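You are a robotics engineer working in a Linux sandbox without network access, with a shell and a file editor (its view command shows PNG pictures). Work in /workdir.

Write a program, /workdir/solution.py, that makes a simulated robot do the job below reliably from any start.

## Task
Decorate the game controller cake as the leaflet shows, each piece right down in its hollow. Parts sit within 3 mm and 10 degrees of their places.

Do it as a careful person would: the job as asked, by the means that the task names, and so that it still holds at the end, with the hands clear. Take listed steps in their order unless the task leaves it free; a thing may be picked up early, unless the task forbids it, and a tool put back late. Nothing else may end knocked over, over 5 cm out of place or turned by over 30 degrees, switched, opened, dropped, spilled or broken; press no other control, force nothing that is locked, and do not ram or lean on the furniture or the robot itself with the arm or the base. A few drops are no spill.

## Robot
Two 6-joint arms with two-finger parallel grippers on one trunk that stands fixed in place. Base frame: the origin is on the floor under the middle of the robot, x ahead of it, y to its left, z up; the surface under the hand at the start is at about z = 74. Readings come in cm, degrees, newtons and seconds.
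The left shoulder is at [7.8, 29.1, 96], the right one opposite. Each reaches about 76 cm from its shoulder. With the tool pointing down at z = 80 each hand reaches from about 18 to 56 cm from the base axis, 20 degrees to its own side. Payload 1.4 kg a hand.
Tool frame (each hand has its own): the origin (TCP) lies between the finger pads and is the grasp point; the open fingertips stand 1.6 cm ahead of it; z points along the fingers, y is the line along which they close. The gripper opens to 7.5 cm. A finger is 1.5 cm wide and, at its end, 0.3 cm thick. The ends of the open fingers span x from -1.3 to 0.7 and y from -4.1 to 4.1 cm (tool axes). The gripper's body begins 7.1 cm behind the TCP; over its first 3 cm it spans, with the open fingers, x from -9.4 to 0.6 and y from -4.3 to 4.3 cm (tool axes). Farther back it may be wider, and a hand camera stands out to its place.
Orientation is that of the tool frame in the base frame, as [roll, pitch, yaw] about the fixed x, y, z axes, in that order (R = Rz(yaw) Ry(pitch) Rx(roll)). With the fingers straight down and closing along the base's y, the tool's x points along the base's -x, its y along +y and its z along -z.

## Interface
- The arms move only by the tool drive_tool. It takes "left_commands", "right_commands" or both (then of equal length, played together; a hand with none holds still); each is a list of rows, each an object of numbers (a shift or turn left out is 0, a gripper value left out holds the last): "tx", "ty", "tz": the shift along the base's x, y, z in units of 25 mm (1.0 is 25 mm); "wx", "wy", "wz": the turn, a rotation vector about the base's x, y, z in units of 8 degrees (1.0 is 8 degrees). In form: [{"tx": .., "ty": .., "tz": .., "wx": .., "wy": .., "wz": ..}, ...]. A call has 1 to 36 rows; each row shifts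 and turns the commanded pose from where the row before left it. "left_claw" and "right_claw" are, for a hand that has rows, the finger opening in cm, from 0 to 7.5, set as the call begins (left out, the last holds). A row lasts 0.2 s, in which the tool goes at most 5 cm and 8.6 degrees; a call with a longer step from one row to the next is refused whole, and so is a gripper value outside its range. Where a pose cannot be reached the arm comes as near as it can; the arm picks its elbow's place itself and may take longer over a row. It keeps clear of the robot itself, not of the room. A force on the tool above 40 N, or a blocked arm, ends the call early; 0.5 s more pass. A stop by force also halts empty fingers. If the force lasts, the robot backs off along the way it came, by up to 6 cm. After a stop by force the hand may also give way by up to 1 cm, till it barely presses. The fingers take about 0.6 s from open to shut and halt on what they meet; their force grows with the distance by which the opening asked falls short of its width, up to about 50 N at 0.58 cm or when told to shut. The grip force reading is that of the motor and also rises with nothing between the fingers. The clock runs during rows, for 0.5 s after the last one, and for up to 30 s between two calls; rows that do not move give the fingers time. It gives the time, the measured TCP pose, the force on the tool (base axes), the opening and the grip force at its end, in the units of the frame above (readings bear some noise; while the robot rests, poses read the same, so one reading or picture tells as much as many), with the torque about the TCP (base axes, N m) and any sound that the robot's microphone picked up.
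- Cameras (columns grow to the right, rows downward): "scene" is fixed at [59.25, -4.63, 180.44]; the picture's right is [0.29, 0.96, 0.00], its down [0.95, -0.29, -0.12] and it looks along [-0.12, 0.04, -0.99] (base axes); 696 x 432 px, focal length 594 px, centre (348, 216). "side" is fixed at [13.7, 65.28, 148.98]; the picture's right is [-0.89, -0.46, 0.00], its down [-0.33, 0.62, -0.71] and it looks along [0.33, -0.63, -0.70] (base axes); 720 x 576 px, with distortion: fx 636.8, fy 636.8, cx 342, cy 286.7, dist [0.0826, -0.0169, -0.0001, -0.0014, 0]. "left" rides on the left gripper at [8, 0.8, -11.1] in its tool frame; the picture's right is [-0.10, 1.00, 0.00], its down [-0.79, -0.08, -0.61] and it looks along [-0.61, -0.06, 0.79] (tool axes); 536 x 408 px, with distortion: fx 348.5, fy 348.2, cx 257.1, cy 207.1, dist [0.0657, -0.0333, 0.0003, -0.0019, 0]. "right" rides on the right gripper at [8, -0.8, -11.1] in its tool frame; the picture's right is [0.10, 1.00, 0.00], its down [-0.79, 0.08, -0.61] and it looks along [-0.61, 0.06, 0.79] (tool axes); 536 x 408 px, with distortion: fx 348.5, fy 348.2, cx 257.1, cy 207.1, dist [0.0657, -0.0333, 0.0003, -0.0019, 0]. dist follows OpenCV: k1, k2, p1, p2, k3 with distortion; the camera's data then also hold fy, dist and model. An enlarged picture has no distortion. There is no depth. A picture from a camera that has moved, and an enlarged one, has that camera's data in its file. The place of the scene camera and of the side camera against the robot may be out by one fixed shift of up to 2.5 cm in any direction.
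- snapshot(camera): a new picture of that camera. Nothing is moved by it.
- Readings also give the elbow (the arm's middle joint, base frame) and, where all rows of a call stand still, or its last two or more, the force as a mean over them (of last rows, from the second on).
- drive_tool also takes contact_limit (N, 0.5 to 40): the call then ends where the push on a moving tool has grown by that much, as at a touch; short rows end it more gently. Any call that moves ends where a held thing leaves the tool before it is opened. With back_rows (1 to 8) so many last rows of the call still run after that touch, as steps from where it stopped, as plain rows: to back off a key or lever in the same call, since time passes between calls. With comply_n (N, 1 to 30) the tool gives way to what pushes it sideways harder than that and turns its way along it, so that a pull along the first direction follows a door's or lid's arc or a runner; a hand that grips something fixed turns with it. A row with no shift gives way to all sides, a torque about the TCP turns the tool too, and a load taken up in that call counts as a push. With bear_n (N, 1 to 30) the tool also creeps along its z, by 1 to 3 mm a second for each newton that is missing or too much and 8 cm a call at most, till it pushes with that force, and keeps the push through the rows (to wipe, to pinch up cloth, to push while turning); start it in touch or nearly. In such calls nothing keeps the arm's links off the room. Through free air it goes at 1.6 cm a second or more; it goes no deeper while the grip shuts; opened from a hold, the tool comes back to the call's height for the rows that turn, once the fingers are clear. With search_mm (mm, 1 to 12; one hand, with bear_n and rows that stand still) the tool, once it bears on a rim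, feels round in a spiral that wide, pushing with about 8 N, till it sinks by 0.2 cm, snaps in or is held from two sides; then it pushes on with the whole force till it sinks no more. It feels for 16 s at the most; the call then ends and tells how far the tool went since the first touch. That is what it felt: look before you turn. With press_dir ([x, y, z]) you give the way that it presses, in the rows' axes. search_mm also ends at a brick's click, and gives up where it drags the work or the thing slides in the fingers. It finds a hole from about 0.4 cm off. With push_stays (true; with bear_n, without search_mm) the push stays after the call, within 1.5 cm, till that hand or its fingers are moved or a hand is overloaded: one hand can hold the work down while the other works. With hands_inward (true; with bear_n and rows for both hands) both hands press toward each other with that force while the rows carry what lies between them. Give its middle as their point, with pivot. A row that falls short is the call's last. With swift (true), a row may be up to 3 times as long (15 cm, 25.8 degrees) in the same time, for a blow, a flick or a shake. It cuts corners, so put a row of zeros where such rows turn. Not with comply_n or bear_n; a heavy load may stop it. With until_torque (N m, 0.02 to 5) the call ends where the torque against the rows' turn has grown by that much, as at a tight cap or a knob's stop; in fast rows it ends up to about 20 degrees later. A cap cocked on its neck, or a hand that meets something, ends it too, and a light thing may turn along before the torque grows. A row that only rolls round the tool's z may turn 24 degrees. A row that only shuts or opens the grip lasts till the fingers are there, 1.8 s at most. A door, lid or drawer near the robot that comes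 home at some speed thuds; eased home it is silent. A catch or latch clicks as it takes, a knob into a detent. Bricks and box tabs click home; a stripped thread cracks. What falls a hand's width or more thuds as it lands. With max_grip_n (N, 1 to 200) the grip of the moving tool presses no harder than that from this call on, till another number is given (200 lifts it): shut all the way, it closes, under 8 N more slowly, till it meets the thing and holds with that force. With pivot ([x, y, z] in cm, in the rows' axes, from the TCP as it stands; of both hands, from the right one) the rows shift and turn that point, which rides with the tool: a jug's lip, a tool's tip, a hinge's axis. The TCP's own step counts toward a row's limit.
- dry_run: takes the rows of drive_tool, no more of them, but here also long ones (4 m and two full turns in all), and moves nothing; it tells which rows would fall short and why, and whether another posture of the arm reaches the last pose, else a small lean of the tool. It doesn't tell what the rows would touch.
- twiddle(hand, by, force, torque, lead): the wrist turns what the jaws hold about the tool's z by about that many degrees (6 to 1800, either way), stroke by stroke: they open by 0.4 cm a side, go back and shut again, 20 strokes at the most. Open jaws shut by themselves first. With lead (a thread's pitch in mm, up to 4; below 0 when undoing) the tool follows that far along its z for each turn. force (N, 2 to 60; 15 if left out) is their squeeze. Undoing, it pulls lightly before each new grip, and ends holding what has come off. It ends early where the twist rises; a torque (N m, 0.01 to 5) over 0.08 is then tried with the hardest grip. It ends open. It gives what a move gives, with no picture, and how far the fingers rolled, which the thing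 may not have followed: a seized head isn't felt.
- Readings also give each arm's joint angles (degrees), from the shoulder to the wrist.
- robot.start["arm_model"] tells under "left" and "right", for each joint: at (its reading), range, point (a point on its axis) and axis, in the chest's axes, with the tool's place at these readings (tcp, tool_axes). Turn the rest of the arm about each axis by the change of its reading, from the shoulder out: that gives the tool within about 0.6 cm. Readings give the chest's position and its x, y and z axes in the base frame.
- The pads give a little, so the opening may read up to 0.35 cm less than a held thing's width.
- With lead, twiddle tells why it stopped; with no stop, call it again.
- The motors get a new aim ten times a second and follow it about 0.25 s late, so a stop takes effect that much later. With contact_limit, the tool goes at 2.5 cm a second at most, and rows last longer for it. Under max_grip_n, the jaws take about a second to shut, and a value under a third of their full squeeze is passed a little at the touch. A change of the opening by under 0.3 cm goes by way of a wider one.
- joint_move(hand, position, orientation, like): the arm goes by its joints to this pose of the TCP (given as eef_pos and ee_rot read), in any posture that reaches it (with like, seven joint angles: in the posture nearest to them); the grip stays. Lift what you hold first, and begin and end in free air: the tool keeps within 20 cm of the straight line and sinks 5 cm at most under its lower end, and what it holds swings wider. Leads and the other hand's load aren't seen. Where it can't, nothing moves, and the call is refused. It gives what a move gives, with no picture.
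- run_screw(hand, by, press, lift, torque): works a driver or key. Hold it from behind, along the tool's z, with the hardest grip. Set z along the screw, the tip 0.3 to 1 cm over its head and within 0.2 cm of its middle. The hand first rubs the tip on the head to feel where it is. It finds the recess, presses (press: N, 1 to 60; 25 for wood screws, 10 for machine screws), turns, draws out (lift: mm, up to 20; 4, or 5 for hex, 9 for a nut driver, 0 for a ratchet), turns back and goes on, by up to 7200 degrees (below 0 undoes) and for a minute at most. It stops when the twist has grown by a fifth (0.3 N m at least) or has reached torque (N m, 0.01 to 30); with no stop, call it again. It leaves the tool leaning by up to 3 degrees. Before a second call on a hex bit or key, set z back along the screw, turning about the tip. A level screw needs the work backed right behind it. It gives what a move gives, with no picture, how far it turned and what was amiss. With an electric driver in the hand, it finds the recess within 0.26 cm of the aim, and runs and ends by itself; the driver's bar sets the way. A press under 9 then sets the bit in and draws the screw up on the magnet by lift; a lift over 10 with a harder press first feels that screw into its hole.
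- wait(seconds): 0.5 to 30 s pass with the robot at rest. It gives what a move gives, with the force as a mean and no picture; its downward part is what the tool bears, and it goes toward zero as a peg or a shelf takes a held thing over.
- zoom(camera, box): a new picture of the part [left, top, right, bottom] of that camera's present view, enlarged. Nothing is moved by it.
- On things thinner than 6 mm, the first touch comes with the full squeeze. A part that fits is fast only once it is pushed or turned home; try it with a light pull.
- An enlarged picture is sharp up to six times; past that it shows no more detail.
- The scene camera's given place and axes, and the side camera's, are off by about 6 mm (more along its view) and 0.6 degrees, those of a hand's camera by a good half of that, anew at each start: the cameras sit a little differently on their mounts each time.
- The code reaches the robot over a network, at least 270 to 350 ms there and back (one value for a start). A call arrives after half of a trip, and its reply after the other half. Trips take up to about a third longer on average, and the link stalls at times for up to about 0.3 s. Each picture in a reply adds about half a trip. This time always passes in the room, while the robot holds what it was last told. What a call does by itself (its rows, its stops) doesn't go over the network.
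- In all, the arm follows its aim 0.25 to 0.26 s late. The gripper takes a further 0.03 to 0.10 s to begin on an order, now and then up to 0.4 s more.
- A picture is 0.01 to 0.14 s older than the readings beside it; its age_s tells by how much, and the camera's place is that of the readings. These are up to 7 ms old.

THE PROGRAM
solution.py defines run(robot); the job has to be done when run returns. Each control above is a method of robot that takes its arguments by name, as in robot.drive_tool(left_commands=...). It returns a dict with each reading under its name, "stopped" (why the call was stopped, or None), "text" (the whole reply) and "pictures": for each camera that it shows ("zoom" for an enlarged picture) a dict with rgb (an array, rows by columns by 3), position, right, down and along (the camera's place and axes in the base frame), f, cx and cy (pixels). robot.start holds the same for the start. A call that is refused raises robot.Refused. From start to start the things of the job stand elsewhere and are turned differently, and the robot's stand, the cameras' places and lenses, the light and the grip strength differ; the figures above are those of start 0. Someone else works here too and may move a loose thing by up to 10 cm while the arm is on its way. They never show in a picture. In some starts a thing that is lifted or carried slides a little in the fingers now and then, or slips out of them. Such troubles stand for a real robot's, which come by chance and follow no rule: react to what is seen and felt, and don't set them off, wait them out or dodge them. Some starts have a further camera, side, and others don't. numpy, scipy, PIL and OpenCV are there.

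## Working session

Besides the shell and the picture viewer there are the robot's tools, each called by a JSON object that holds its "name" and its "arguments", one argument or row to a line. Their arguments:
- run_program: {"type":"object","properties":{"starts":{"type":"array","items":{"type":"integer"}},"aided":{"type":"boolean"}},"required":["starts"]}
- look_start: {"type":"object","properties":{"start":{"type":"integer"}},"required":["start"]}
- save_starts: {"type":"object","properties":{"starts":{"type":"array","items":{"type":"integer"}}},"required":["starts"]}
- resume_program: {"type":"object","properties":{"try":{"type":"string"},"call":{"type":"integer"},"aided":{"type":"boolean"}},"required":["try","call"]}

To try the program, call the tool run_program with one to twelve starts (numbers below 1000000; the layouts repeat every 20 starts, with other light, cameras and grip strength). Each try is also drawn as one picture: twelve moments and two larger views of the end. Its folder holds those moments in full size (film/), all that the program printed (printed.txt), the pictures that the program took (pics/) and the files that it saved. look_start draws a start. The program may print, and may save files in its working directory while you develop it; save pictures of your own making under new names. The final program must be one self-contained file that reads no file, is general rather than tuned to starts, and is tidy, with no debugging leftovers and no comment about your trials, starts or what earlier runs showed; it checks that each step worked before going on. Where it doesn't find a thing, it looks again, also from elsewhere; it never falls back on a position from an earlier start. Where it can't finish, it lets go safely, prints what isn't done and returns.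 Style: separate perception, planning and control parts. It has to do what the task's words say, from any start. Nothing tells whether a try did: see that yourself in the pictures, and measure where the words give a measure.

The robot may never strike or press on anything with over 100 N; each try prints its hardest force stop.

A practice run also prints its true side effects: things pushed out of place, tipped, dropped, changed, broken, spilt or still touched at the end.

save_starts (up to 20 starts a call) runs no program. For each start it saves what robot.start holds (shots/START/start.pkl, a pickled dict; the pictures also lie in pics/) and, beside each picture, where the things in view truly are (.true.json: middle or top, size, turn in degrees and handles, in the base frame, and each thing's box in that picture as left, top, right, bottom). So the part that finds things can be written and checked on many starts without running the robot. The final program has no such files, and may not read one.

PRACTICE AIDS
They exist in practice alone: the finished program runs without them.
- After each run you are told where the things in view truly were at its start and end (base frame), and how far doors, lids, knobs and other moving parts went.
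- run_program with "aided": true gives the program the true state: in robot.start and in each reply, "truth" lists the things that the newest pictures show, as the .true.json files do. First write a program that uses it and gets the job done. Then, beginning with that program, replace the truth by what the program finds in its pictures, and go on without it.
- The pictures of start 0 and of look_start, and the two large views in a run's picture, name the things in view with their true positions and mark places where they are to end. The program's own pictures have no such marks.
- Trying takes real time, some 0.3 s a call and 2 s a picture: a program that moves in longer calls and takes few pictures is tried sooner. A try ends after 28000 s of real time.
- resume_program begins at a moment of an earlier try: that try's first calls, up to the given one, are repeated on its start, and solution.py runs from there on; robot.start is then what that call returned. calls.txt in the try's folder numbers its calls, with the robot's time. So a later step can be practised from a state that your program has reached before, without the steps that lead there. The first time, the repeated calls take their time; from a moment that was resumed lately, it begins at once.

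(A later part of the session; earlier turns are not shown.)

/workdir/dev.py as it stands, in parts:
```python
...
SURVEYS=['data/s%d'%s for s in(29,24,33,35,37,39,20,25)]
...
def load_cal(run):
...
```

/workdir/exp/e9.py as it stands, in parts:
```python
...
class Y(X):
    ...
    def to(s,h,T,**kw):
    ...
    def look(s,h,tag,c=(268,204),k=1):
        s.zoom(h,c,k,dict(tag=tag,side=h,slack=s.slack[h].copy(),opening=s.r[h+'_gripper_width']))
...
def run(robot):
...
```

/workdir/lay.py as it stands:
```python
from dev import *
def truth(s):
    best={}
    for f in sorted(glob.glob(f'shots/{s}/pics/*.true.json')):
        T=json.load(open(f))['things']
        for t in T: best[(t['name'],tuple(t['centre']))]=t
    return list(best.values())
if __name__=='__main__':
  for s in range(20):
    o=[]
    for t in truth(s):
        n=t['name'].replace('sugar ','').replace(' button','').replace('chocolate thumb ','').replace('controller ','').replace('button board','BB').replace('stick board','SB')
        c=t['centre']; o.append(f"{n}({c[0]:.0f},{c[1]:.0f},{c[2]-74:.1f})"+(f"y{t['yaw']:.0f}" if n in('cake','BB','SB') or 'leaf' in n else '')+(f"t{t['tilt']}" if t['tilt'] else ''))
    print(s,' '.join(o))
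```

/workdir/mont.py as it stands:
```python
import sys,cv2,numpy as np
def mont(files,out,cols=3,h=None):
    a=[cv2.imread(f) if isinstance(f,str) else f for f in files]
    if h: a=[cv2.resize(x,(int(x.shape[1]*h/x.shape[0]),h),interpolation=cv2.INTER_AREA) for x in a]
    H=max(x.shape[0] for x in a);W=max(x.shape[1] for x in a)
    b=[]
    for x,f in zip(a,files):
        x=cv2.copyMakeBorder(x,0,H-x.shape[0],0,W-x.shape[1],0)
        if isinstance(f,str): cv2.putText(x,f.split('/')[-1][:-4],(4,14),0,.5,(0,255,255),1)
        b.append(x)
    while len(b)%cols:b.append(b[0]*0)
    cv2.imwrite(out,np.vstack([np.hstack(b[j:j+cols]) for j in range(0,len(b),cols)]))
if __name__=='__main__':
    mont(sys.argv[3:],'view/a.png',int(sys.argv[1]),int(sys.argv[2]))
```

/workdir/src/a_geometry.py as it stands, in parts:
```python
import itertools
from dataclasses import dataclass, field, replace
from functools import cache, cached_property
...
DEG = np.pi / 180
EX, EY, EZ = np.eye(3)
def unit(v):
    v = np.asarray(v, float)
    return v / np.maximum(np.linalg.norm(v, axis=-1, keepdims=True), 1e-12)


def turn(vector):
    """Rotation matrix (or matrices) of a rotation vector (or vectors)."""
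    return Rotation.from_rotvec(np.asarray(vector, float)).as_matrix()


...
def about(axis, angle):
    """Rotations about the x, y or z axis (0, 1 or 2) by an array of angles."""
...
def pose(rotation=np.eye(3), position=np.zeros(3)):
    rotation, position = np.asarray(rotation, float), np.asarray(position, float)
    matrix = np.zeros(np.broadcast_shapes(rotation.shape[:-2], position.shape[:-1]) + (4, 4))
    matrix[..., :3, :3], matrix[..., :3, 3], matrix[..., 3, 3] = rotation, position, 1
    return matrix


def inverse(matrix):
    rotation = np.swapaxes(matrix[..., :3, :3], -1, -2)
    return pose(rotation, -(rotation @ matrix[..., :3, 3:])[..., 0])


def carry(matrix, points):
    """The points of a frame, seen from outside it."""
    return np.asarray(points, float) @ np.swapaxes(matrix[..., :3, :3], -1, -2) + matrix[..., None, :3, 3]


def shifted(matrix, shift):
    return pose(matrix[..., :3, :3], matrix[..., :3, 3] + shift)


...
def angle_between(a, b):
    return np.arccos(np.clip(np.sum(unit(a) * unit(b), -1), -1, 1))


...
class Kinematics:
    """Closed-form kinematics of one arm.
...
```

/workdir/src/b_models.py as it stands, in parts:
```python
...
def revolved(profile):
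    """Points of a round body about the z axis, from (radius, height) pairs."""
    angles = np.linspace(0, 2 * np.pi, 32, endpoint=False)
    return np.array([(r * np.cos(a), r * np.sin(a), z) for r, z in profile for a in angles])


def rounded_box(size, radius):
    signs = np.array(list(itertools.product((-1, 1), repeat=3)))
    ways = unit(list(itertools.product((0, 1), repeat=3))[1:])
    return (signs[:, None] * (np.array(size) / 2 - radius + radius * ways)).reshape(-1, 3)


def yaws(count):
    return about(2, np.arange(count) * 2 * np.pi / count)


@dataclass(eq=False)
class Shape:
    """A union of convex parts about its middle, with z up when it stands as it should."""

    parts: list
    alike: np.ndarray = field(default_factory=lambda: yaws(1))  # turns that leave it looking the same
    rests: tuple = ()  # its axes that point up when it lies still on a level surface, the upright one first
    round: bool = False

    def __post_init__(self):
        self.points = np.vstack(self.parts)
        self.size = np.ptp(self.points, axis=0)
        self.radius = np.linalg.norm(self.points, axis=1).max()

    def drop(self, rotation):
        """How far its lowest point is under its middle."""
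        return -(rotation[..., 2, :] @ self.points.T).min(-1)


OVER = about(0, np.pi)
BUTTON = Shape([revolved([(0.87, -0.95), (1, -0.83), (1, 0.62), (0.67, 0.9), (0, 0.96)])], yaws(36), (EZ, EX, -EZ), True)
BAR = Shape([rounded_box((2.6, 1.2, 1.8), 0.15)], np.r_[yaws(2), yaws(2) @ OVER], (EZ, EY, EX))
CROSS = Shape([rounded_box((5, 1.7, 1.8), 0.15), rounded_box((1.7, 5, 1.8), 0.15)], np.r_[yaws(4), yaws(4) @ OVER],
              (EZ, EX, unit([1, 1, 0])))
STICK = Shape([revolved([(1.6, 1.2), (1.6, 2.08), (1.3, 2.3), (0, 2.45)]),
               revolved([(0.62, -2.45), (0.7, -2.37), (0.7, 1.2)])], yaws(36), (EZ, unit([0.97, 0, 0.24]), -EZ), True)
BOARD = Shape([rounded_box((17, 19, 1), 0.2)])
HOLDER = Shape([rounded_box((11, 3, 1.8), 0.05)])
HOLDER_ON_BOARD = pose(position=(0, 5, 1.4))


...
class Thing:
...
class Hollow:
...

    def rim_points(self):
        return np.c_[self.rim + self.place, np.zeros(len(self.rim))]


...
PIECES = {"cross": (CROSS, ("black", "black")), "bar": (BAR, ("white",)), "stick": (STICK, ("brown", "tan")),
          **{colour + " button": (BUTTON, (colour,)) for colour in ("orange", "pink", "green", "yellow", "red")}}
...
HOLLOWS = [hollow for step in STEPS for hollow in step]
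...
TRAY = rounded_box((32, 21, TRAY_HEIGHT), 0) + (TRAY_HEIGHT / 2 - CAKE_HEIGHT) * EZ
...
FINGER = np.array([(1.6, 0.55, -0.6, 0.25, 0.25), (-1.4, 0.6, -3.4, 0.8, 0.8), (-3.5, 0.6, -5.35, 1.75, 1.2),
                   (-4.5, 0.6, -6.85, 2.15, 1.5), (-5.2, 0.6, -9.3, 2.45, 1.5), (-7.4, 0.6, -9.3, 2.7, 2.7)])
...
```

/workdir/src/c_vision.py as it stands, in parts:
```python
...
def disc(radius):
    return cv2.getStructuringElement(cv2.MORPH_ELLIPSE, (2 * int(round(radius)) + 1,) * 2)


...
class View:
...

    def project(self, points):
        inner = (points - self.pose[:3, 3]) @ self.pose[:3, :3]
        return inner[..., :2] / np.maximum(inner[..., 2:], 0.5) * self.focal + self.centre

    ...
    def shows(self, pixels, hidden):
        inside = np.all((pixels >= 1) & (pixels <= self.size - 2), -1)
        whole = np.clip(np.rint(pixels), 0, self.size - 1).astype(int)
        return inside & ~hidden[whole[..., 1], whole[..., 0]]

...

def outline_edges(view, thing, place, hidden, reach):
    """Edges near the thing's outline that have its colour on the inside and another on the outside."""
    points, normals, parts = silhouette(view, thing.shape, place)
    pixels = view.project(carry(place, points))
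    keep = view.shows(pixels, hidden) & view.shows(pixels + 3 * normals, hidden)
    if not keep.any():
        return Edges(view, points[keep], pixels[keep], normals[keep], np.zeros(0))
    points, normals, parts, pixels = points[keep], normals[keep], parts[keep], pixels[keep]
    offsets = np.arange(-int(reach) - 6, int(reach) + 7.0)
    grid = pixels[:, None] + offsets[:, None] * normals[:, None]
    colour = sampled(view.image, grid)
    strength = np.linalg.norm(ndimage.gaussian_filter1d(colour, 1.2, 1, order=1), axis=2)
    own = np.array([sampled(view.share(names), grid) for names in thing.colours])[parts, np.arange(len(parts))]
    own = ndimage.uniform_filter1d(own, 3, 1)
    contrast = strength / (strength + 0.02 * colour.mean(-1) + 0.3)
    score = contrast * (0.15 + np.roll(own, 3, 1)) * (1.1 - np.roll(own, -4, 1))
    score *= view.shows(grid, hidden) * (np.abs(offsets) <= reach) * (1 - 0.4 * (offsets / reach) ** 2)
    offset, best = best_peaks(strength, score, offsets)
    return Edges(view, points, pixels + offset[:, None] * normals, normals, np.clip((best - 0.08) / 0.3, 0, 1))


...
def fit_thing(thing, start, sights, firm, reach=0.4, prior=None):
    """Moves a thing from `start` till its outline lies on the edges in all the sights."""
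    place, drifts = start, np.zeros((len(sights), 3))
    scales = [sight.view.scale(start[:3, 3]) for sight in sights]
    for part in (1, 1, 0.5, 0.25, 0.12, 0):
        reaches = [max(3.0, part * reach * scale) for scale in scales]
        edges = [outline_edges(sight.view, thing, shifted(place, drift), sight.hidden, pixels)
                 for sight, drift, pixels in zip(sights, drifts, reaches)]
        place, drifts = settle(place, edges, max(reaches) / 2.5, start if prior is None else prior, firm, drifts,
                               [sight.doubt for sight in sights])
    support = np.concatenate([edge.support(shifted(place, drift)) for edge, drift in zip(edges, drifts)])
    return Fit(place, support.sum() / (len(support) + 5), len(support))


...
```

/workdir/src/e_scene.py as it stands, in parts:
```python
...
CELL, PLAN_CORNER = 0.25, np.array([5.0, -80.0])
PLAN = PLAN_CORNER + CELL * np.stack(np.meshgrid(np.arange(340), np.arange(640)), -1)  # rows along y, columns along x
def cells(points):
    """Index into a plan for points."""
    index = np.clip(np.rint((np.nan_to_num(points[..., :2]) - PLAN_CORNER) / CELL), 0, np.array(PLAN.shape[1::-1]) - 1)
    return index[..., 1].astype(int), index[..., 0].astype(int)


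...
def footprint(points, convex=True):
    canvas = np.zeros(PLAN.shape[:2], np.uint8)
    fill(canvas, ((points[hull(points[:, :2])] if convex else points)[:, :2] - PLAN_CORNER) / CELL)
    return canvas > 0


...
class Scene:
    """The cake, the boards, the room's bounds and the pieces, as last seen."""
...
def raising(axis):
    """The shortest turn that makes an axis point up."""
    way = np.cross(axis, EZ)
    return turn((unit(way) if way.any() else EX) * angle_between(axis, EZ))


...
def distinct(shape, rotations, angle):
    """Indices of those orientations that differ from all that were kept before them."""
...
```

View /workdir/view/a.png

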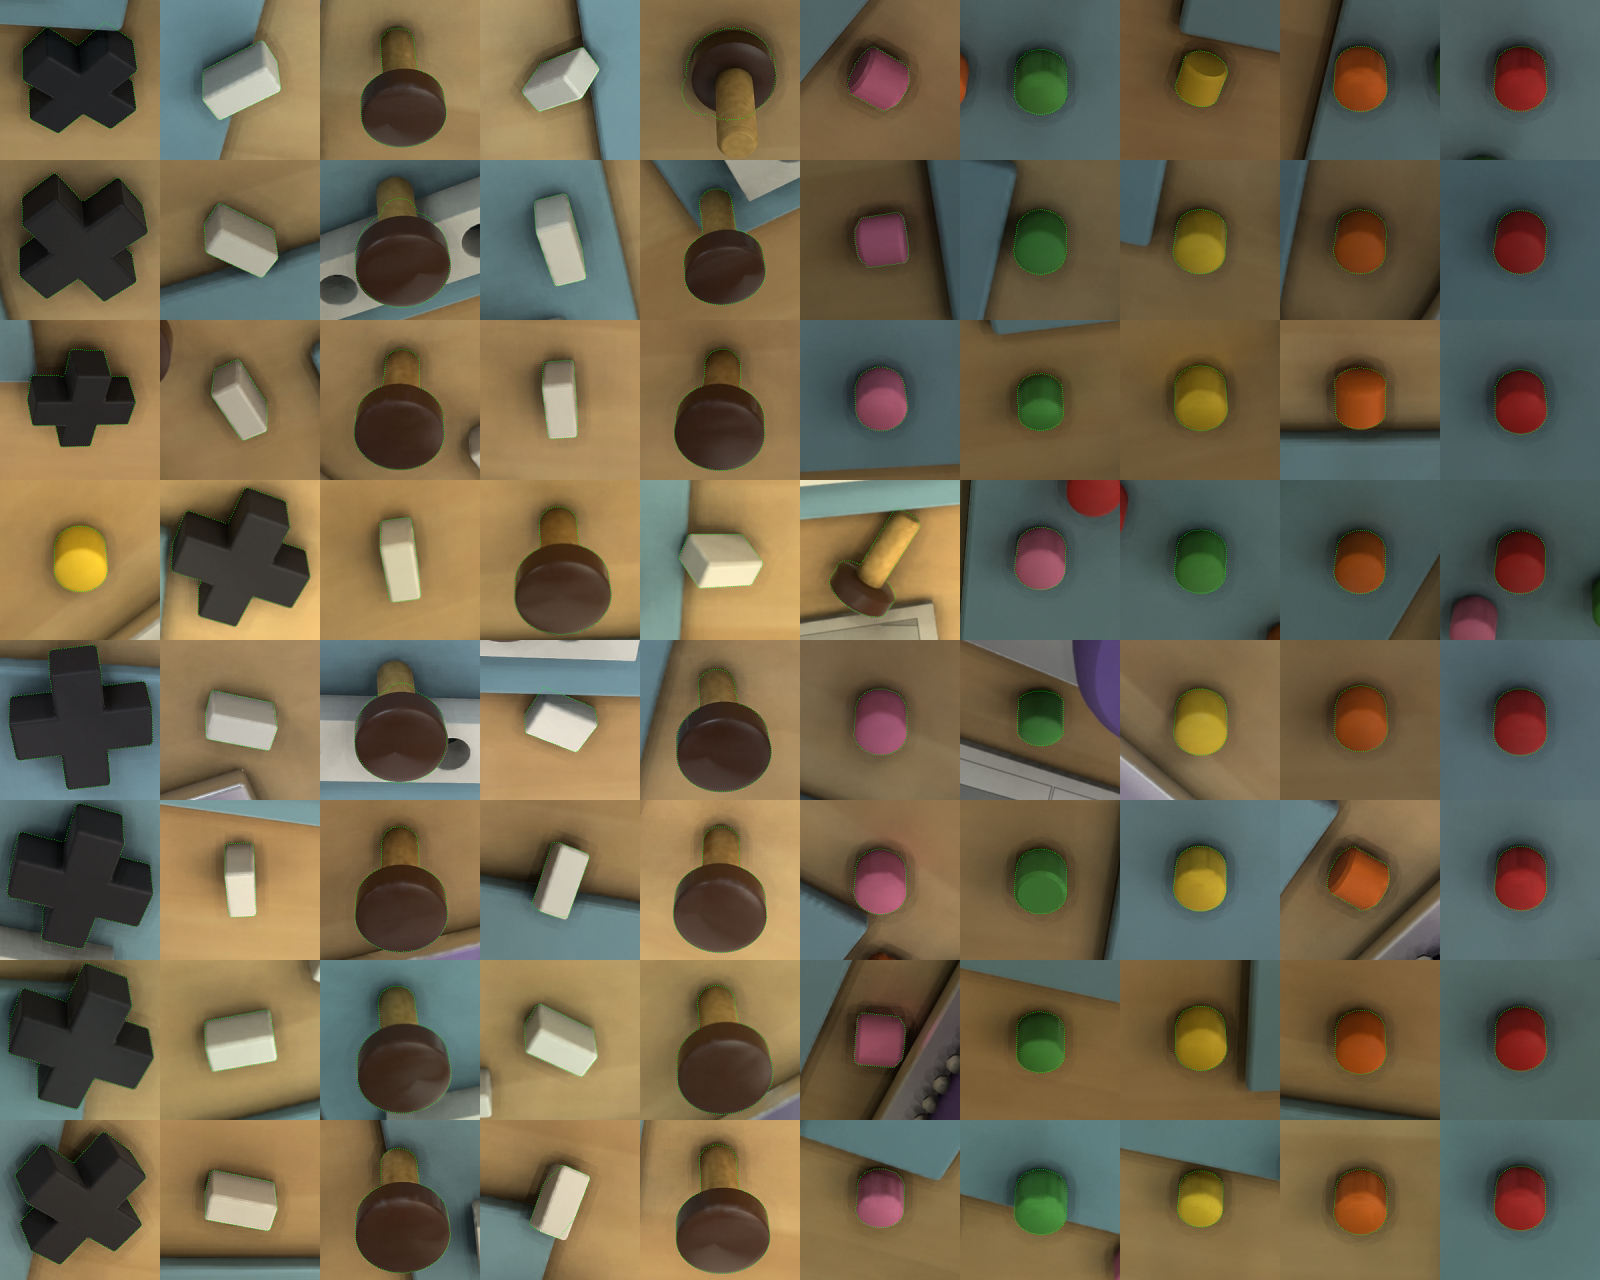

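```bash
cd /workdir
python - <<'E'
p='/workdir/src/b_models.py'; s=open(p).read()
s=s.replace('''@dataclass(eq=False)
class Shape:''','''@dataclass
class Pinch:
    """Two opposite faces, or lines, at which fingers can hold a shape; they lie along x and z of the frame."""

    frame: np.ndarray
    width: float
    half: tuple  # half their size along x and z
    cost: float = 0.0


@dataclass(eq=False)
class Shape:''')
s=s.replace('''    round: bool = False

''','''    pinches: tuple = ()
    round: bool = False

''')
a=s.index("BUTTON = Shape");b=s.index("BOARD = Shape")
s=s[:a]+'''BUTTON = Shape([revolved([(0.87, -0.95), (1, -0.83), (1, 0.62), (0.67, 0.9), (0, 0.96)])], yaws(36), (EZ, EX, -EZ),
               (Pinch(pose(position=-0.1 * EZ), 2.0, (0, 0.72)),), True)
BAR = Shape([rounded_box((2.6, 1.2, 1.8), 0.15)], np.r_[yaws(2), yaws(2) @ OVER], (EZ, EY, EX),
            (Pinch(pose(), 1.2, (1.15, 0.75)), Pinch(pose(about(2, 90 * DEG)), 2.6, (0.45, 0.75))))
CROSS = Shape([rounded_box((5, 1.7, 1.8), 0.15), rounded_box((1.7, 5, 1.8), 0.15)], np.r_[yaws(4), yaws(4) @ OVER],
              (EZ, EX, unit([1, 1, 0])), (Pinch(pose(), 5.0, (0.7, 0.75)), Pinch(pose(position=1.7 * EX), 1.7, (0.65, 0.75), 2)))
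STICK = Shape([revolved([(1.6, 1.2), (1.6, 2.08), (1.3, 2.3), (0, 2.45)]),
               revolved([(0.62, -2.45), (0.7, -2.37), (0.7, 1.2)])], yaws(36), (EZ, unit([0.97, 0, 0.24]), -EZ),
              (Pinch(pose(position=1.64 * EZ), 3.2, (0, 0.44)), Pinch(pose(position=-0.6 * EZ), 1.4, (0, 1.7), 0.5)), True)
'''+s[b:]
s=s.replace('''    def rim_points(self):
''','''    def seat(self):
        """The pose of its piece when that is right down in it."""
        return pose(position=(*self.place, PIECES[self.piece][0].size[2] / 2 - self.depth))

    def rim_points(self):
''')
s+='''

def lattice(xs, ys, zs):
    return np.array(list(itertools.product(xs, ys, zs)), float)


def finger_section(z):
    """The two ends of a finger in x, and its thickness there, at these depths."""
    return [np.interp(-z, -FINGER[:, 0], column) for column in FINGER[:, 1:].T]


def gripper_points(openings):
    """Points all over the gripper with its camera, from the fingertips back, for each opening."""
    z = np.array([1.6, 1.2, 0.7, 0, -0.7, -1.4, -2.4, -3.5, -4.5, -5.2])
    near, far, thick, thin = finger_section(z)
    lines = [(near, 0 * z), (far, 0 * z), (near, thick), (far, thin), ((near + far) / 2, (thick + thin) / 2)]
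    finger = np.stack([np.c_[x, y + 1e-6, z] * [1, side, 1] for x, y in lines for side in (-1, 1)], 1).reshape(-1, 3)
    moving = np.r_[finger, lattice((0.6, -4.4, -9.4), (-2.7, 2.7), (-6.5,))]
    fixed = np.r_[lattice(np.linspace(0.6, -9.4, 5), np.linspace(-4.3, 4.3, 5), (-5.7,)),
                  lattice((1.5, -10), (-4, 0, 4), (-10, -16)), lattice((4, 6), (-1.5, 1.5), (-13,)),
                  CAMERA_BOX + [0, 0.8, 0], CAMERA_BOX - [0, 0.8, 0]]
    ways = np.r_[np.sign(moving) * EY, 0 * fixed]
    return np.r_[moving, fixed] + np.asarray(openings)[..., None, None] / 2 * ways


CAMERA_BOX = lattice((-1.1, 1.1), (-1.1, 1.1), (-1.1, 1.1)) @ about(1, 37 * DEG) + [8.65, 0, -11.9]
# Balls that hold the hand, in the tool's frame, and the radius of those that hold the links.
HAND_BALLS = np.array([(-1, 0, -1.5, 4.5), (-4.4, 0, -7, 7), (-3, 0, -14, 7), (8, 0, -12.5, 3.2)])
LINK_RADIUS = 5.5
'''
open(p,'w').write(s)
p='/workdir/src/c_vision.py'; s=open(p).read()
s=s.replace('''    def project(self, points):
''','''    def anchored(self, seen, true):
        """The same view with its camera moved so that a thing which it shows at one pose stands at the other."""
        view = copy.copy(self)
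        view.pose, view.tool = true @ inverse(seen) @ self.pose, true @ inverse(seen) @ self.tool
        return view

    def project(self, points):
''')
s=s.replace('''def outline_edges(view, thing, place, hidden, reach):
    """Edges near the thing's outline that have its colour on the inside and another on the outside."""
''','''@dataclass
class Sight:
    """A view of a thing: what is hidden in it, how far its camera may be off, and the level that it is sunk to."""

    view: View
    hidden: np.ndarray
    doubt: float = 0.001
    floor: float = -np.inf


def outline_edges(sight, thing, place, reach):
    """Edges near the thing's outline that have its colour on the inside and another on the outside."""
    view, hidden = sight.view, sight.hidden
''')
s=s.replace('''    keep = view.shows(pixels, hidden) & view.shows(pixels + 3 * normals, hidden)
    if not keep.any():''','''    keep = view.shows(pixels, hidden) & view.shows(pixels + 3 * normals, hidden) & (carry(place, points)[:, 2] > sight.floor)
    if not keep.any():''')
s=s.replace('''@dataclass
class Sight:
    """A view of a thing: what is hidden in it, and how far its camera may be off (cm)."""

    view: View
    hidden: np.ndarray
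    doubt: float = 0.001


''','')
s=s.replace("outline_edges(sight.view, thing, shifted(place, drift), sight.hidden, pixels)\n                 for","outline_edges(sight, thing, shifted(place, drift), pixels)\n                 for")
open(p,'w').write(s)
p='/workdir/src/a_geometry.py'; s=open(p).read()
s=s.replace("import itertools\n","import copy\nimport itertools\n")
open(p,'w').write(s)
E
cat > src/g_planning.py <<'E'

# =====================================================================================================================
# Planning: where an arm can stand, how it gets there, from where it looks, and how it holds a piece.
# =====================================================================================================================

OPEN = 7.5
PICK_GAP, RELEASE_GAP = 0.65, 0.3  # between each open finger and the piece
REGRASP_COST = 6.0


def balls(body, angles):
    """Middles and radii of balls that hold the arm; those of the links come first."""
    joints = body.kinematics.joints(angles)
    links = [joints[..., :3, :] + part * np.diff(joints, axis=-2) for part in (1 / 3, 2 / 3, 1)]
    middles = np.concatenate(links + [carry(body.tool(angles), HAND_BALLS[:, :3])], -2)
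    return middles, np.r_[[LINK_RADIUS] * 9, HAND_BALLS[:, 3]]


def gap_between(first, second):
    distances = np.linalg.norm(first[0][..., None, :] - second[0], axis=-1)
    return (distances - first[1][:, None] - second[1]).min((-2, -1))


def between(start, goal, step):
    """Joint angles on the straight way to the goal, at most this angle apart; the start is left out."""
    return np.linspace(start, goal, int(np.abs(goal - start).max() / step) + 2)[1:]


def raised(angles, height):
    """Angles at which the tool is about so much higher and turned alike."""
    return angles + height / 42 * np.array([0, -1, 0, 1, 0, 0])


def over(limit, value):
    return np.maximum(value - limit, 0)


@dataclass
class Grasps:
    """Ways to hold a piece: poses of the tool in the piece's frame, with the width held and a cost for each."""

    tools: np.ndarray
    widths: np.ndarray
    costs: np.ndarray

    def __getitem__(self, index):
        return Grasps(self.tools[index], self.widths[index], self.costs[index])


def on_pad(points, margin):
    near, far = finger_section(points[..., 2])[:2]
    return (points[..., 2] < FINGER[0, 0] - margin) & (points[..., 0] < near - margin) & (points[..., 0] > far + margin)


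@cache
def grasps_of(shape):
    """All grasps in which the pads cover enough of a pinch and meet nothing else of the piece."""
    found = []
    for pinch in shape.pinches:
        face = lattice(*(np.unique(np.linspace(-half, half, 21)) for half in (pinch.half[0], 0, pinch.half[1])))
        bites = lattice(*(np.unique(np.linspace(-half, half, 5)) for half in (0.7 * pinch.half[0], 0, pinch.half[1])))
        inner = [carry(inverse(pinch.frame), (part[:, None] * t + part * (1 - t)).reshape(-1, 3))
                 for part in shape.parts for t in (0.5, 0.8)]
        wider = np.unique(np.round([p * [1, 0, 1] for p in np.vstack(inner) if abs(p[1]) > pinch.width / 2 + 0.05], 1), axis=0)
        for rotation in about(1, np.arange(0, 360, 7.5) * DEG):
            tools = pose(rotation, bites - 1.15 * rotation[:, 2])
            covered = on_pad(carry(inverse(tools), face), 0.05)
            spans = [np.linalg.norm(np.ptp(face[row], axis=0)) * (0.7 if pinch.half[0] else 1) if row.any() else 0
                     for row in covered]
            free = ~on_pad(carry(inverse(tools), wider.reshape(-1, 3)), -0.25).any(1)
            found += [(pinch.frame @ tool, pinch.width, pinch.cost + 5 * over(span, 0.85) + 0.4 * abs(bite[0]))
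                      for tool, span, bite, clear in zip(tools, spans, bites, free) if clear and span > 0.38]
    return Grasps(*map(np.array, zip(*found)))


def levelled(shape, place):
    """The same place; a round shape is turned about its axis till its y is level."""
    if not shape.round or abs(place[2, 2]) > 0.999:
        return place
    return place @ pose(about(2, np.arctan2(place[2, 1], place[2, 0])))


@dataclass
class Stances:
    """For each grasp, the best joint angles at which it holds a piece at some place, that place, and their cost."""

    costs: np.ndarray
    angles: np.ndarray
    places: np.ndarray


class Planner:
    """Plans among what a scene holds, leaving out the piece that is being handled."""

    MARGINS = np.array([0, 0.25, 0.5, 0.75, 1.25, 2, 3])

    def __init__(self, scene, piece=None):
        self.scene, self.piece = scene, piece
        heights = scene.heights(piece)
        self.layers = np.stack([cv2.dilate(heights, disc(margin / CELL)) for margin in self.MARGINS], -1)
        self.walls = cv2.distanceTransform(np.uint8(heights < scene.table + 30), cv2.DIST_L2, 5) * CELL

    def clearance(self, points):
        """How far points are from the things under and beside them, up to the widest margin."""
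        above = points[..., 2:] - self.layers[cells(points)]
        return np.minimum(np.maximum(above, np.r_[-100, self.MARGINS[:-1] + CELL / 2]).min(-1), self.MARGINS[-1])

    def gaps(self, body, angles, openings):
        """Clearance of the fingertips, and of the rest of the arm, which needs more the farther back it is."""
        points = gripper_points(openings)
        gaps = self.clearance(points @ np.swapaxes(body.tool(angles)[..., :3, :3], -1, -2) + body.tool(angles)[..., None, :3, 3])
        gaps = gaps - 0.04 * over(2, np.linalg.norm(points * [1, 0, 1], axis=-1))
        middles, radii = balls(body, angles)
        links = (self.walls[cells(middles)] - radii)[..., :9].min(-1)
        return gaps[..., :30].min(-1), np.minimum(gaps[..., 30:].min(-1), links)

    def is_clear(self, arm, path, margin):
        tips, rest = self.gaps(arm.body, path, arm.opening)
        gap = np.minimum(tips, rest)
        if arm.piece:
            gap = np.minimum(gap, self.clearance(carry(arm.body.tool(path) @ arm.hold, arm.piece.shape.points)).min(-1))
        apart_from_other = gap_between(balls(arm.body, path), balls(arm.other.body, arm.other.angles))
        return (np.all(gap >= min(margin, gap[0] - 0.1, gap[-1] - 0.1)) and arm.body.kinematics.room(path[1:]).min() > 0
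                and np.all(apart_from_other >= min(1.0, apart_from_other[0] - 0.1)))

    def route(self, arm, goal):
        """Corners of a clear way to the goal, as low as can be; None if there is none."""
        start = arm.angles
        ways = [[goal]] + [[raised(start, up), raised(goal, down), goal] for up, down in
                           sorted(itertools.product((0, 3, 6, 10, 15), repeat=2), key=sum)[1:]]
        ways += [[raised(start, up), arm.home, raised(goal, down), goal] for up, down in itertools.product((0, 5, 12), repeat=2)]
        for corners in ways:
            path = np.vstack([start] + [between(a, b, 1.2 * DEG) for a, b in zip([start] + corners, corners)])
            if self.is_clear(arm, path, 1.6):
                return corners
        return None

    def viewpoints(self, arm, target, cost, radius, avoid):
        """Joint angles from which the arm's camera sees a target of this radius, the best first.

        The cost is a function of the directions of view and of the distances. `avoid` is the other arm's angles.
        """
        body, toward = arm.body, target - arm.body.kinematics.base
        headings = np.arctan2(toward[1], toward[0]) + np.arange(-105, 106, 15) * DEG
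        rotations = about(2, headings)[:, None] @ about(1, np.arange(15, -50, -7.5) * DEG) @ Kinematics.DOWN
        looks = unit([(0, -0.33, 1), (0.35, -0.36, 1), (-0.35, -0.36, 1), (0, -0.05, 1)][:3 + (arm.opening > 7)])
        rotations, looks, distances = map(np.array, zip(*itertools.product(rotations.reshape(-1, 3, 3), looks, (19, 23, 28, 34, 42, 50))))
        rays = (rotations @ body.mount[:3, :3] @ looks[..., None])[..., 0]
        angles = body.angles(pose(rotations, target - distances[:, None] * rays - rotations @ body.mount[:3, 3]))
        room = body.kinematics.room(angles).min(-1)
        costs = cost(rays, distances) + np.abs(looks[:, 0]) + 0.5 * np.abs(angles - arm.angles).max(-1) + np.exp(-room / (8 * DEG))
        order = np.argsort(np.where(room > 4 * DEG, costs, np.inf))[:min(900, np.sum(room > 4 * DEG))]
        angles, rays, costs = angles[order], rays[order], costs[order]
        line = target - rays[:, None] * (radius + np.arange(0.5, 19, 0.7))[:, None]
        middles, radii = balls(arm.other.body, avoid)
        costs += 8 * over(np.minimum(self.clearance(line).min(1), gap_between((line, np.zeros(27)), (middles[:-4], radii[:-4]))), 1.0)
        costs += 2 * over(gap_between((line, np.zeros(27)), (middles[-3:], radii[-3:])), 0)
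        free = (np.minimum(*self.gaps(body, angles, arm.opening)) > 2) & (gap_between(balls(body, angles), (middles, radii)) > 3)
        return angles[free][np.argsort(costs[free])]

    def stances(self, body, places, grasps, gap, exact=False):
        """The best stances for holding a piece at any of the places with the fingers this much apart from it.

        An exact stance is one for fine work, with a well bent elbow and the camera high enough to see.
        """
        shape, kinematics = self.piece.shape, body.kinematics
        places = (np.reshape(places, (-1, 1, 4, 4)) @ pose(shape.alike)).reshape(-1, 4, 4)
        slants, downs = (places[:, 2, :3] @ grasps.tools[:, :3, axis].T for axis in (1, 2))
        which, grasp = np.nonzero((np.abs(slants) < np.sin(22 * DEG)) & (downs < -np.cos((48 if exact else 55) * DEG)))
        tools = places[which] @ grasps.tools[grasp]
        angles, above = body.angles(tools), body.angles(shifted(tools, 4 * EZ))
        room = np.minimum(kinematics.room(angles), kinematics.room(above)).min(-1, initial=1)
        openings = np.minimum(grasps.widths[grasp] + 2 * gap, OPEN)
        tips = self.clearance(np.einsum("nij,npj->npi", tools[:, :3, :3], gripper_points(openings)[:, :4]) + tools[:, None, :3, 3])
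        keep = (room > 3 * DEG) & (tips.min(-1, initial=1) > 0.12)
        which, grasp, angles, room, openings = which[keep], grasp[keep], angles[keep], room[keep], openings[keep]
        tips, rest = self.gaps(body, angles, openings)
        bend, lean = angles[:, 2] - kinematics.crank, np.arccos(-downs[which, grasp])
        costs = (4 * np.exp(-tips / 0.25) + 4 * np.exp(-rest / 0.4) + 2 * np.exp(-room / (8 * DEG))
                 + (slants[which, grasp] / 0.2) ** 2 + (1 + 2 * exact) * (over(bend, 50 * DEG) / (25 * DEG)) ** 2
                 + exact * (over(25 * DEG, lean) / (16 * DEG)) ** 2 + 0.3 * lean + 0.15 * np.abs(angles[:, 4:]).sum(1))
        costs[(tips < 0.12) | (rest < 0.2)] = np.inf
        count = len(grasps.costs)
        best = Stances(np.full(count, np.inf), np.zeros((count, 6)), np.zeros((count, 4, 4)))
        order = np.argsort(-costs)
        best.costs[grasp[order]], best.angles[grasp[order]] = costs[order], angles[order]
        best.places[grasp[order]] = places[which[order]]
        return best

    def insertions(self, body, hollow, grasps):
        return self.stances(body, shifted(self.scene.cake @ hollow.seat(), 0.25 * EZ), grasps, RELEASE_GAP, True)

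    def free_spots(self, bodies):
        """Points on the table or a board, clear of everything, within easy reach of one arm or of both."""
        heights = self.layers[..., 0]
        flat = (cv2.dilate(heights, disc(1)) - heights < 0.1) & (heights < self.scene.table + 1.1) & self.scene.open
        flat &= ~footprint(carry(self.scene.cake, TRAY))
        space = cv2.distanceTransform(np.uint8(flat), cv2.DIST_L2, 5) * CELL
        tall = cv2.distanceTransform(np.uint8(heights < self.scene.table + 3), cv2.DIST_L2, 5) * CELL
        reaches = [np.abs(np.linalg.norm(PLAN - body.kinematics.base[:2], axis=-1) - 34) for body in bodies]
        merit, spots = np.where(space > self.piece.shape.radius + 1.2, 2 * np.minimum(space, 6) + np.minimum(tall, 13), -np.inf), []
        for reach in 2 * (reaches + [np.max(reaches, 0)]):
            index = np.unravel_index(np.argmax(merit - 0.7 * reach), merit.shape)
            if np.isfinite(merit[index]):
                spots.append(np.r_[PLAN[index], heights[index]])
                merit = np.where(np.linalg.norm(PLAN - PLAN[index], axis=-1) < 7, -np.inf, merit)
        return spots

    def layovers(self, bodies):
        """Poses in which the piece can be left for a new grasp, each with the leaning poses that fall into it."""
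        shape, found = self.piece.shape, []
        for number, rest in enumerate(shape.rests[:2]):
            rotations = yaws(12) @ raising(rest)
            wobbly = shape is STICK and number == 0
            for spot, rotation in itertools.product(self.free_spots(bodies), rotations[distinct(shape, rotations, 10 * DEG)]):
                axes = [axis for axis in rotation.T[:2] if abs(axis[2]) < 0.1 and not wobbly]
                leaning = np.array([rotation] + [turn(way * 13 * DEG * axis) @ rotation for axis in axes for way in (-1, 1)])
                places = pose(leaning, spot + shape.drop(leaning)[:, None] * EZ)
                found.append((places, REGRASP_COST * (1 + wobbly)))
        return found

    def prospects(self, bodies, hollow, grasps):
        """For each layover, what it costs from there till the piece is in the hollow; and that cost for each grasp."""
        layovers = self.layovers(bodies)
        direct = np.array([self.insertions(body, hollow, grasps).costs for body in bodies])
        picks = np.array([[self.stances(body, places[0], grasps, PICK_GAP).costs for body in bodies] for places, _ in layovers])
        puts = np.array([[self.stances(body, places[1:], grasps, PICK_GAP).costs + 1 for body in bodies] for places, _ in layovers])
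        puts, onward = np.minimum(picks, puts), direct
        for _ in range(3):
            values = np.array([cost for _, cost in layovers]) + (picks + grasps.costs + onward).min((1, 2))
            onward = np.minimum(direct, (puts + values[:, None, None]).min(0))
        return [(places, value) for (places, _), value in zip(layovers, values) if np.isfinite(value)], onward

    def choose_grasp(self, bodies, hollow):
        """The arm's number, its angles and the grasp that lead to the hollow most easily, and the layovers for it."""
        piece, grasps = self.piece, grasps_of(self.piece.shape)
        picks = [self.stances(body, levelled(piece.shape, piece.pose), grasps, PICK_GAP) for body in bodies]
        start = np.array([pick.costs for pick in picks]) + grasps.costs
        layovers, totals = [], start + [self.insertions(body, hollow, grasps).costs for body in bodies]
        if np.isfinite(start.min()) and totals.min() > start.min() + 2 * REGRASP_COST:
            layovers, onward = self.prospects(bodies, hollow, grasps)
            totals = start + onward
        number, grasp = np.unravel_index(np.argmin(totals), totals.shape)
        return Choice(totals.min(), number, picks[number].angles[grasp], grasps.widths[grasp], layovers)


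@dataclass
class Choice:
    cost: float
    arm: int
    angles: np.ndarray
    width: float
    layovers: list
E
cat > t16.py <<'E'
from dev import *
from lay import truth
from multiprocessing import Pool
cv2.setNumThreads(1)
NAMES={'sugar cross':'cross','sugar bar':'bar','chocolate thumb stick':'stick',**{c+' sugar button':c+' button' for c in('orange','pink','green','yellow','red')}}
def one(run):
    st,B,V,cake,W=load_cal(run)
    sc=Scene(cake,[v for v in V if v.tag in('survey','cake')]); o=[run]
    for t in truth(int(run[6:])%20):
        if t['name'] in NAMES:
            n=NAMES[t['name']]; R=about(2,t['yaw']*DEG)@about(0 if t['tilt']==90 else 1,t['tilt']*DEG)
            sc.pieces.append(Thing(n,*PIECES[n],W@pose(R,t['centre'])))
    bodies=list(B.values()); done=[]
    for h in HOLLOWS:
        t0=time.time()
        p=[p for p in sc.pieces if p.name==h.piece and p not in done][0]
        pl=Planner(sc,p); c=pl.choose_grasp(bodies,h); b=bodies[c.arm]; T=b.tool(c.angles)
        g=Grasps((inverse(p.pose)@T)[None],np.array([c.width]),np.zeros(1)); ins=pl.insertions(b,h,g)
        o.append('%s(%.0f) %s%.1f w%.1f lean%.0f ins%.1f b%.0f%s t%.0f'%(h.piece[:3],angle_between(p.pose[:3,2],EZ)/DEG,'LR'[c.arm],c.cost,c.width,np.arcsin(-T[2,0])/DEG,ins.costs[0],(ins.angles[0,2]-b.kinematics.crank)/DEG,' LAY' if c.layovers else '',time.time()-t0))
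        p.pose=cake@h.seat(); done.append(p)
    return ' | '.join(o)
t0=time.time();print([len(grasps_of(s).costs) for s in(BUTTON,BAR,CROSS,STICK)],time.time()-t0)
with Pool(2) as p:
    for o in p.imap(one,SURVEYS): print(o,flush=True)
E
OMP_NUM_THREADS=1 timeout 550 python t16.py
```

```text
[230, 2400, 1445, 328] 0.4707362651824951
data/s29 | cro(0) L4.3 w5.0 lean37 ins1.7 b94 t0 | bar(0) L0.9 w1.2 lean8 ins0.5 b72 t0 | bar(30) L1.6 w1.2 lean0 ins1.1 b112 t0 | ora(0) R3.5 w2.0 lean0 ins2.4 b44 t0 | pin(90) R15.3 w2.0 lean0 insinf b-14 LAY t12 | gre(0) R3.3 w2.0 lean0 ins2.2 b47 t0 | yel(90) R16.9 w2.0 lean22 insinf b-14 LAY t11 | sti(0) L0.5 w3.2 lean30 ins0.3 b102 t0 | sti(180) L11.0 w1.4 lean-45 insinf b-14 LAY t17
data/s24 | cro(0) L10.3 w1.7 lean45 ins6.5 b28 t1 | bar(0) R4.5 w1.2 lean45 ins2.9 b111 t0 | bar(0) L2.3 w1.2 lean38 ins1.9 b48 t0 | ora(0) R3.2 w2.0 lean0 ins2.0 b82 t0 | pin(90) R15.6 w2.0 lean-0 insinf b-14 LAY t10 | gre(0) R3.1 w2.0 lean0 ins1.9 b99 t0 | yel(0) R4.0 w2.0 lean23 ins1.2 b106 t0 | sti(0) L1.1 w3.2 lean38 ins0.9 b54 t0 | sti(0) L0.6 w3.2 lean30 ins0.3 b68 t0
data/s33 | cro(13) L5.5 w1.7 lean29 ins1.1 b92 t0 | bar(0) L1.2 w1.2 lean15 ins0.9 b53 t0 | bar(0) L1.8 w1.2 lean15 ins1.4 b42 t0 | ora(90) R15.6 w2.0 lean0 insinf b-14 LAY t19 | pin(0) R3.5 w2.0 lean22 ins1.1 b56 t0 | gre(0) R4.3 w2.0 lean37 ins2.2 b65 t0 | yel(0) R3.6 w2.0 lean22 ins1.3 b57 t0 | sti(0) L0.4 w3.2 lean23 ins0.2 b52 t0 | sti(0) L0.6 w3.2 lean30 ins0.4 b50 t0
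data/s35 | cro(0) L1.5 w5.0 lean23 ins0.9 b52 t1 | bar(0) R2.9 w2.6 lean37 ins2.1 b45 t1 | bar(28) L6.0 w1.2 lean17 ins5.0 b34 t0 | ora(0) R3.7 w2.0 lean23 ins1.3 b46 t0 | pin(0) R4.3 w2.0 lean30 ins1.8 b53 t0 | gre(0) R3.6 w2.0 lean23 ins1.1 b54 t0 | yel(0) R3.5 w2.0 lean23 ins1.1 b61 t0 | sti(0) L0.3 w3.2 lean23 ins0.2 b62 t2 | sti(76) L9.0 w3.2 lean36 insinf b-14 LAY t18
data/s37 | cro(0) L0.9 w5.0 lean15 ins0.7 b53 t1 | bar(0) L1.9 w2.6 lean23 ins1.0 b51 t0 | bar(90) L24.3 w2.6 lean30 insinf b-14 LAY t68 | ora(0) R3.9 w2.0 lean30 ins1.5 b45 t0 | pin(0) L4.2 w2.0 lean37 ins2.1 b53 t0 | gre(0) Linf w2.0 lean2 insinf b-14 t0 | yel(0) R3.7 w2.0 lean23 ins1.4 b45 t0 | sti(0) L0.3 w3.2 lean15 ins0.1 b65 t0 | sti(0) L0.3 w3.2 lean23 ins0.2 b63 t0
data/s39 | cro(0) L1.0 w5.0 lean15 ins0.7 b49 t0 | bar(0) L3.6 w1.2 lean37 ins3.1 b37 t0 | bar(31) L3.4 w1.2 lean9 ins2.9 b37 t0 | ora(90) R18.9 w2.0 lean-0 insinf b-14 LAY t14 | pin(0) L4.4 w2.0 lean37 ins2.3 b56 t0 | gre(180) R18.5 w2.0 lean45 insinf b-14 LAY t15 | yel(0) R3.8 w2.0 lean30 ins1.4 b54 t0 | sti(0) L0.2 w3.2 lean15 ins0.1 b63 t0 | sti(0) L0.3 w3.2 lean23 ins0.2 b64 t0
data/s20 | cro(0) L1.3 w5.0 lean23 ins1.0 b47 t0 | bar(0) L3.1 w2.6 lean38 ins1.9 b55 t0 | bar(0) L3.6 w2.6 lean38 ins2.5 b43 t0 | ora(0) R3.8 w2.0 lean30 ins1.4 b50 t0 | pin(90) R17.3 w2.0 lean0 insinf b-14 LAY t14 | gre(0) R4.2 w2.0 lean37 ins2.0 b74 t0 | yel(0) R4.2 w2.0 lean22 ins1.2 b51 t0 | sti(0) L0.3 w3.2 lean23 ins0.2 b58 t0 | sti(0) L0.5 w3.2 lean30 ins0.3 b54 t0
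data/s25 | cro(17) L1.2 w5.0 lean25 ins0.6 b51 t0 | bar(0) L1.6 w1.2 lean23 ins1.1 b49 t0 | bar(31) L1.9 w1.2 lean-1 ins1.4 b50 t0 | ora(0) R3.3 w2.0 lean23 ins1.0 b55 t0 | pin(0) R4.3 w2.0 lean30 ins1.5 b61 t0 | gre(0) R3.4 w2.0 lean22 ins1.0 b66 t0 | yel(0) R4.1 w2.0 lean30 ins1.4 b82 t0 | sti(0) L0.3 w3.2 lean15 ins0.1 b74 t0 | sti(0) L0.3 w3.2 lean22 ins0.2 b71 t0
```

```bash
cd /workdir && cat > t17.py <<'E'
from dev import *
from lay import truth
NAMES={'sugar cross':'cross','sugar bar':'bar','chocolate thumb stick':'stick',**{c+' sugar button':c+' button' for c in('orange','pink','green','yellow','red')}}
run='data/s37'
st,B,V,cake,W=load_cal(run)
sc=Scene(cake,[v for v in V if v.tag in('survey','cake')])
for t in truth(17):
    if t['name'] in NAMES:
        n=NAMES[t['name']]; R=about(2,t['yaw']*DEG)@about(0 if t['tilt']==90 else 1,t['tilt']*DEG)
        sc.pieces.append(Thing(n,*PIECES[n],W@pose(R,t['centre'])))
    if 'green' in t['name'] or 'cake' in t['name']: print(t['name'],t['centre'],t['yaw'])
p=[p for p in sc.pieces if 'green' in p.name][0]; pl=Planner(sc,p); b=B['right']; K=b.kinematics
print(K.lengths,K.tcp,K.base,K.offset,K.low/DEG,K.high/DEG,K.crank/DEG,p.pose[:3,3])
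G=lattice(np.arange(-30,91,5),np.arange(20,75,2.5),np.arange(-90,91,10))*DEG
R=about(2,G[:,0])@about(1,-G[:,1])@about(2,G[:,2])@K.DOWN
T=pose(R,p.pose[:3,3]+[0,0,.45]-1.15*R[:,:,2]); q=b.angles(T); ok=np.isfinite(q).all(1)&((q>K.low)&(q<K.high)).all(1)
G,q,T=G[ok],q[ok],T[ok]; tips,rest=pl.gaps(b,q,3.3); bend=(q[:,2]-K.crank)/DEG; sl=np.arcsin(T[:,2,1])/DEG
for lim in(5,15,25,35,45):
  m=(np.abs(sl)<lim)&(tips>.05)&(rest>0); i=np.argsort(-bend*m)[:3]
  print(lim,m.sum(),[(G[k]/DEG,round(bend[k]),round(sl[k]),round(tips[k],1),round(rest[k],1)) for k in i if m[k]])
E
OMP_NUM_THREADS=1 python t17.py
```

```text
controller cake [51.5, 6.5, 77.0] -90.0
green sugar button [64.7, -3.3, 75.0] -143.0
[26.4  25.22  7.41] [ 4.4  -0.01 16.63] [  6.01 -30.    96.01] 1.9994129999999994 [-148.  -88.    2.  -88.  -88. -118.] [173. 118. 175.  88.  88. 118.] 13.76417555043602 [64.48 -1.24 74.89]
5 3 [(array([65., 50.,  0.]), 23, 0, np.float64(0.4), np.float64(0.5)), (array([65. , 47.5,  0. ]), 14, 0, np.float64(0.4), np.float64(0.2)), (array([70., 50.,  0.]), 5, 0, np.float64(0.4), np.float64(0.6))]
15 27 [(array([60., 50., 10.]), 36, -8, np.float64(0.4), np.float64(0.2)), (array([60. , 47.5, 20. ]), 35, -15, np.float64(0.3), np.float64(0.1)), (array([60. , 47.5, 10. ]), 30, -7, np.float64(0.4), np.float64(0.2))]
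25 53 [(array([ 50.,  50., -30.]), 36, 23, np.float64(0.1), np.float64(0.0)), (array([60., 50., 10.]), 36, -8, np.float64(0.4), np.float64(0.2)), (array([60. , 47.5, 20. ]), 35, -15, np.float64(0.3), np.float64(0.1))]
35 55 [(array([ 50.,  50., -30.]), 36, 23, np.float64(0.1), np.float64(0.0)), (array([60., 50., 10.]), 36, -8, np.float64(0.4), np.float64(0.2)), (array([60. , 47.5, 20. ]), 35, -15, np.float64(0.3), np.float64(0.1))]
45 55 [(array([ 50.,  50., -30.]), 36, 23, np.float64(0.1), np.float64(0.0)), (array([60., 50., 10.]), 36, -8, np.float64(0.4), np.float64(0.2)), (array([60. , 47.5, 20. ]), 35, -15, np.float64(0.3), np.float64(0.1))]
```

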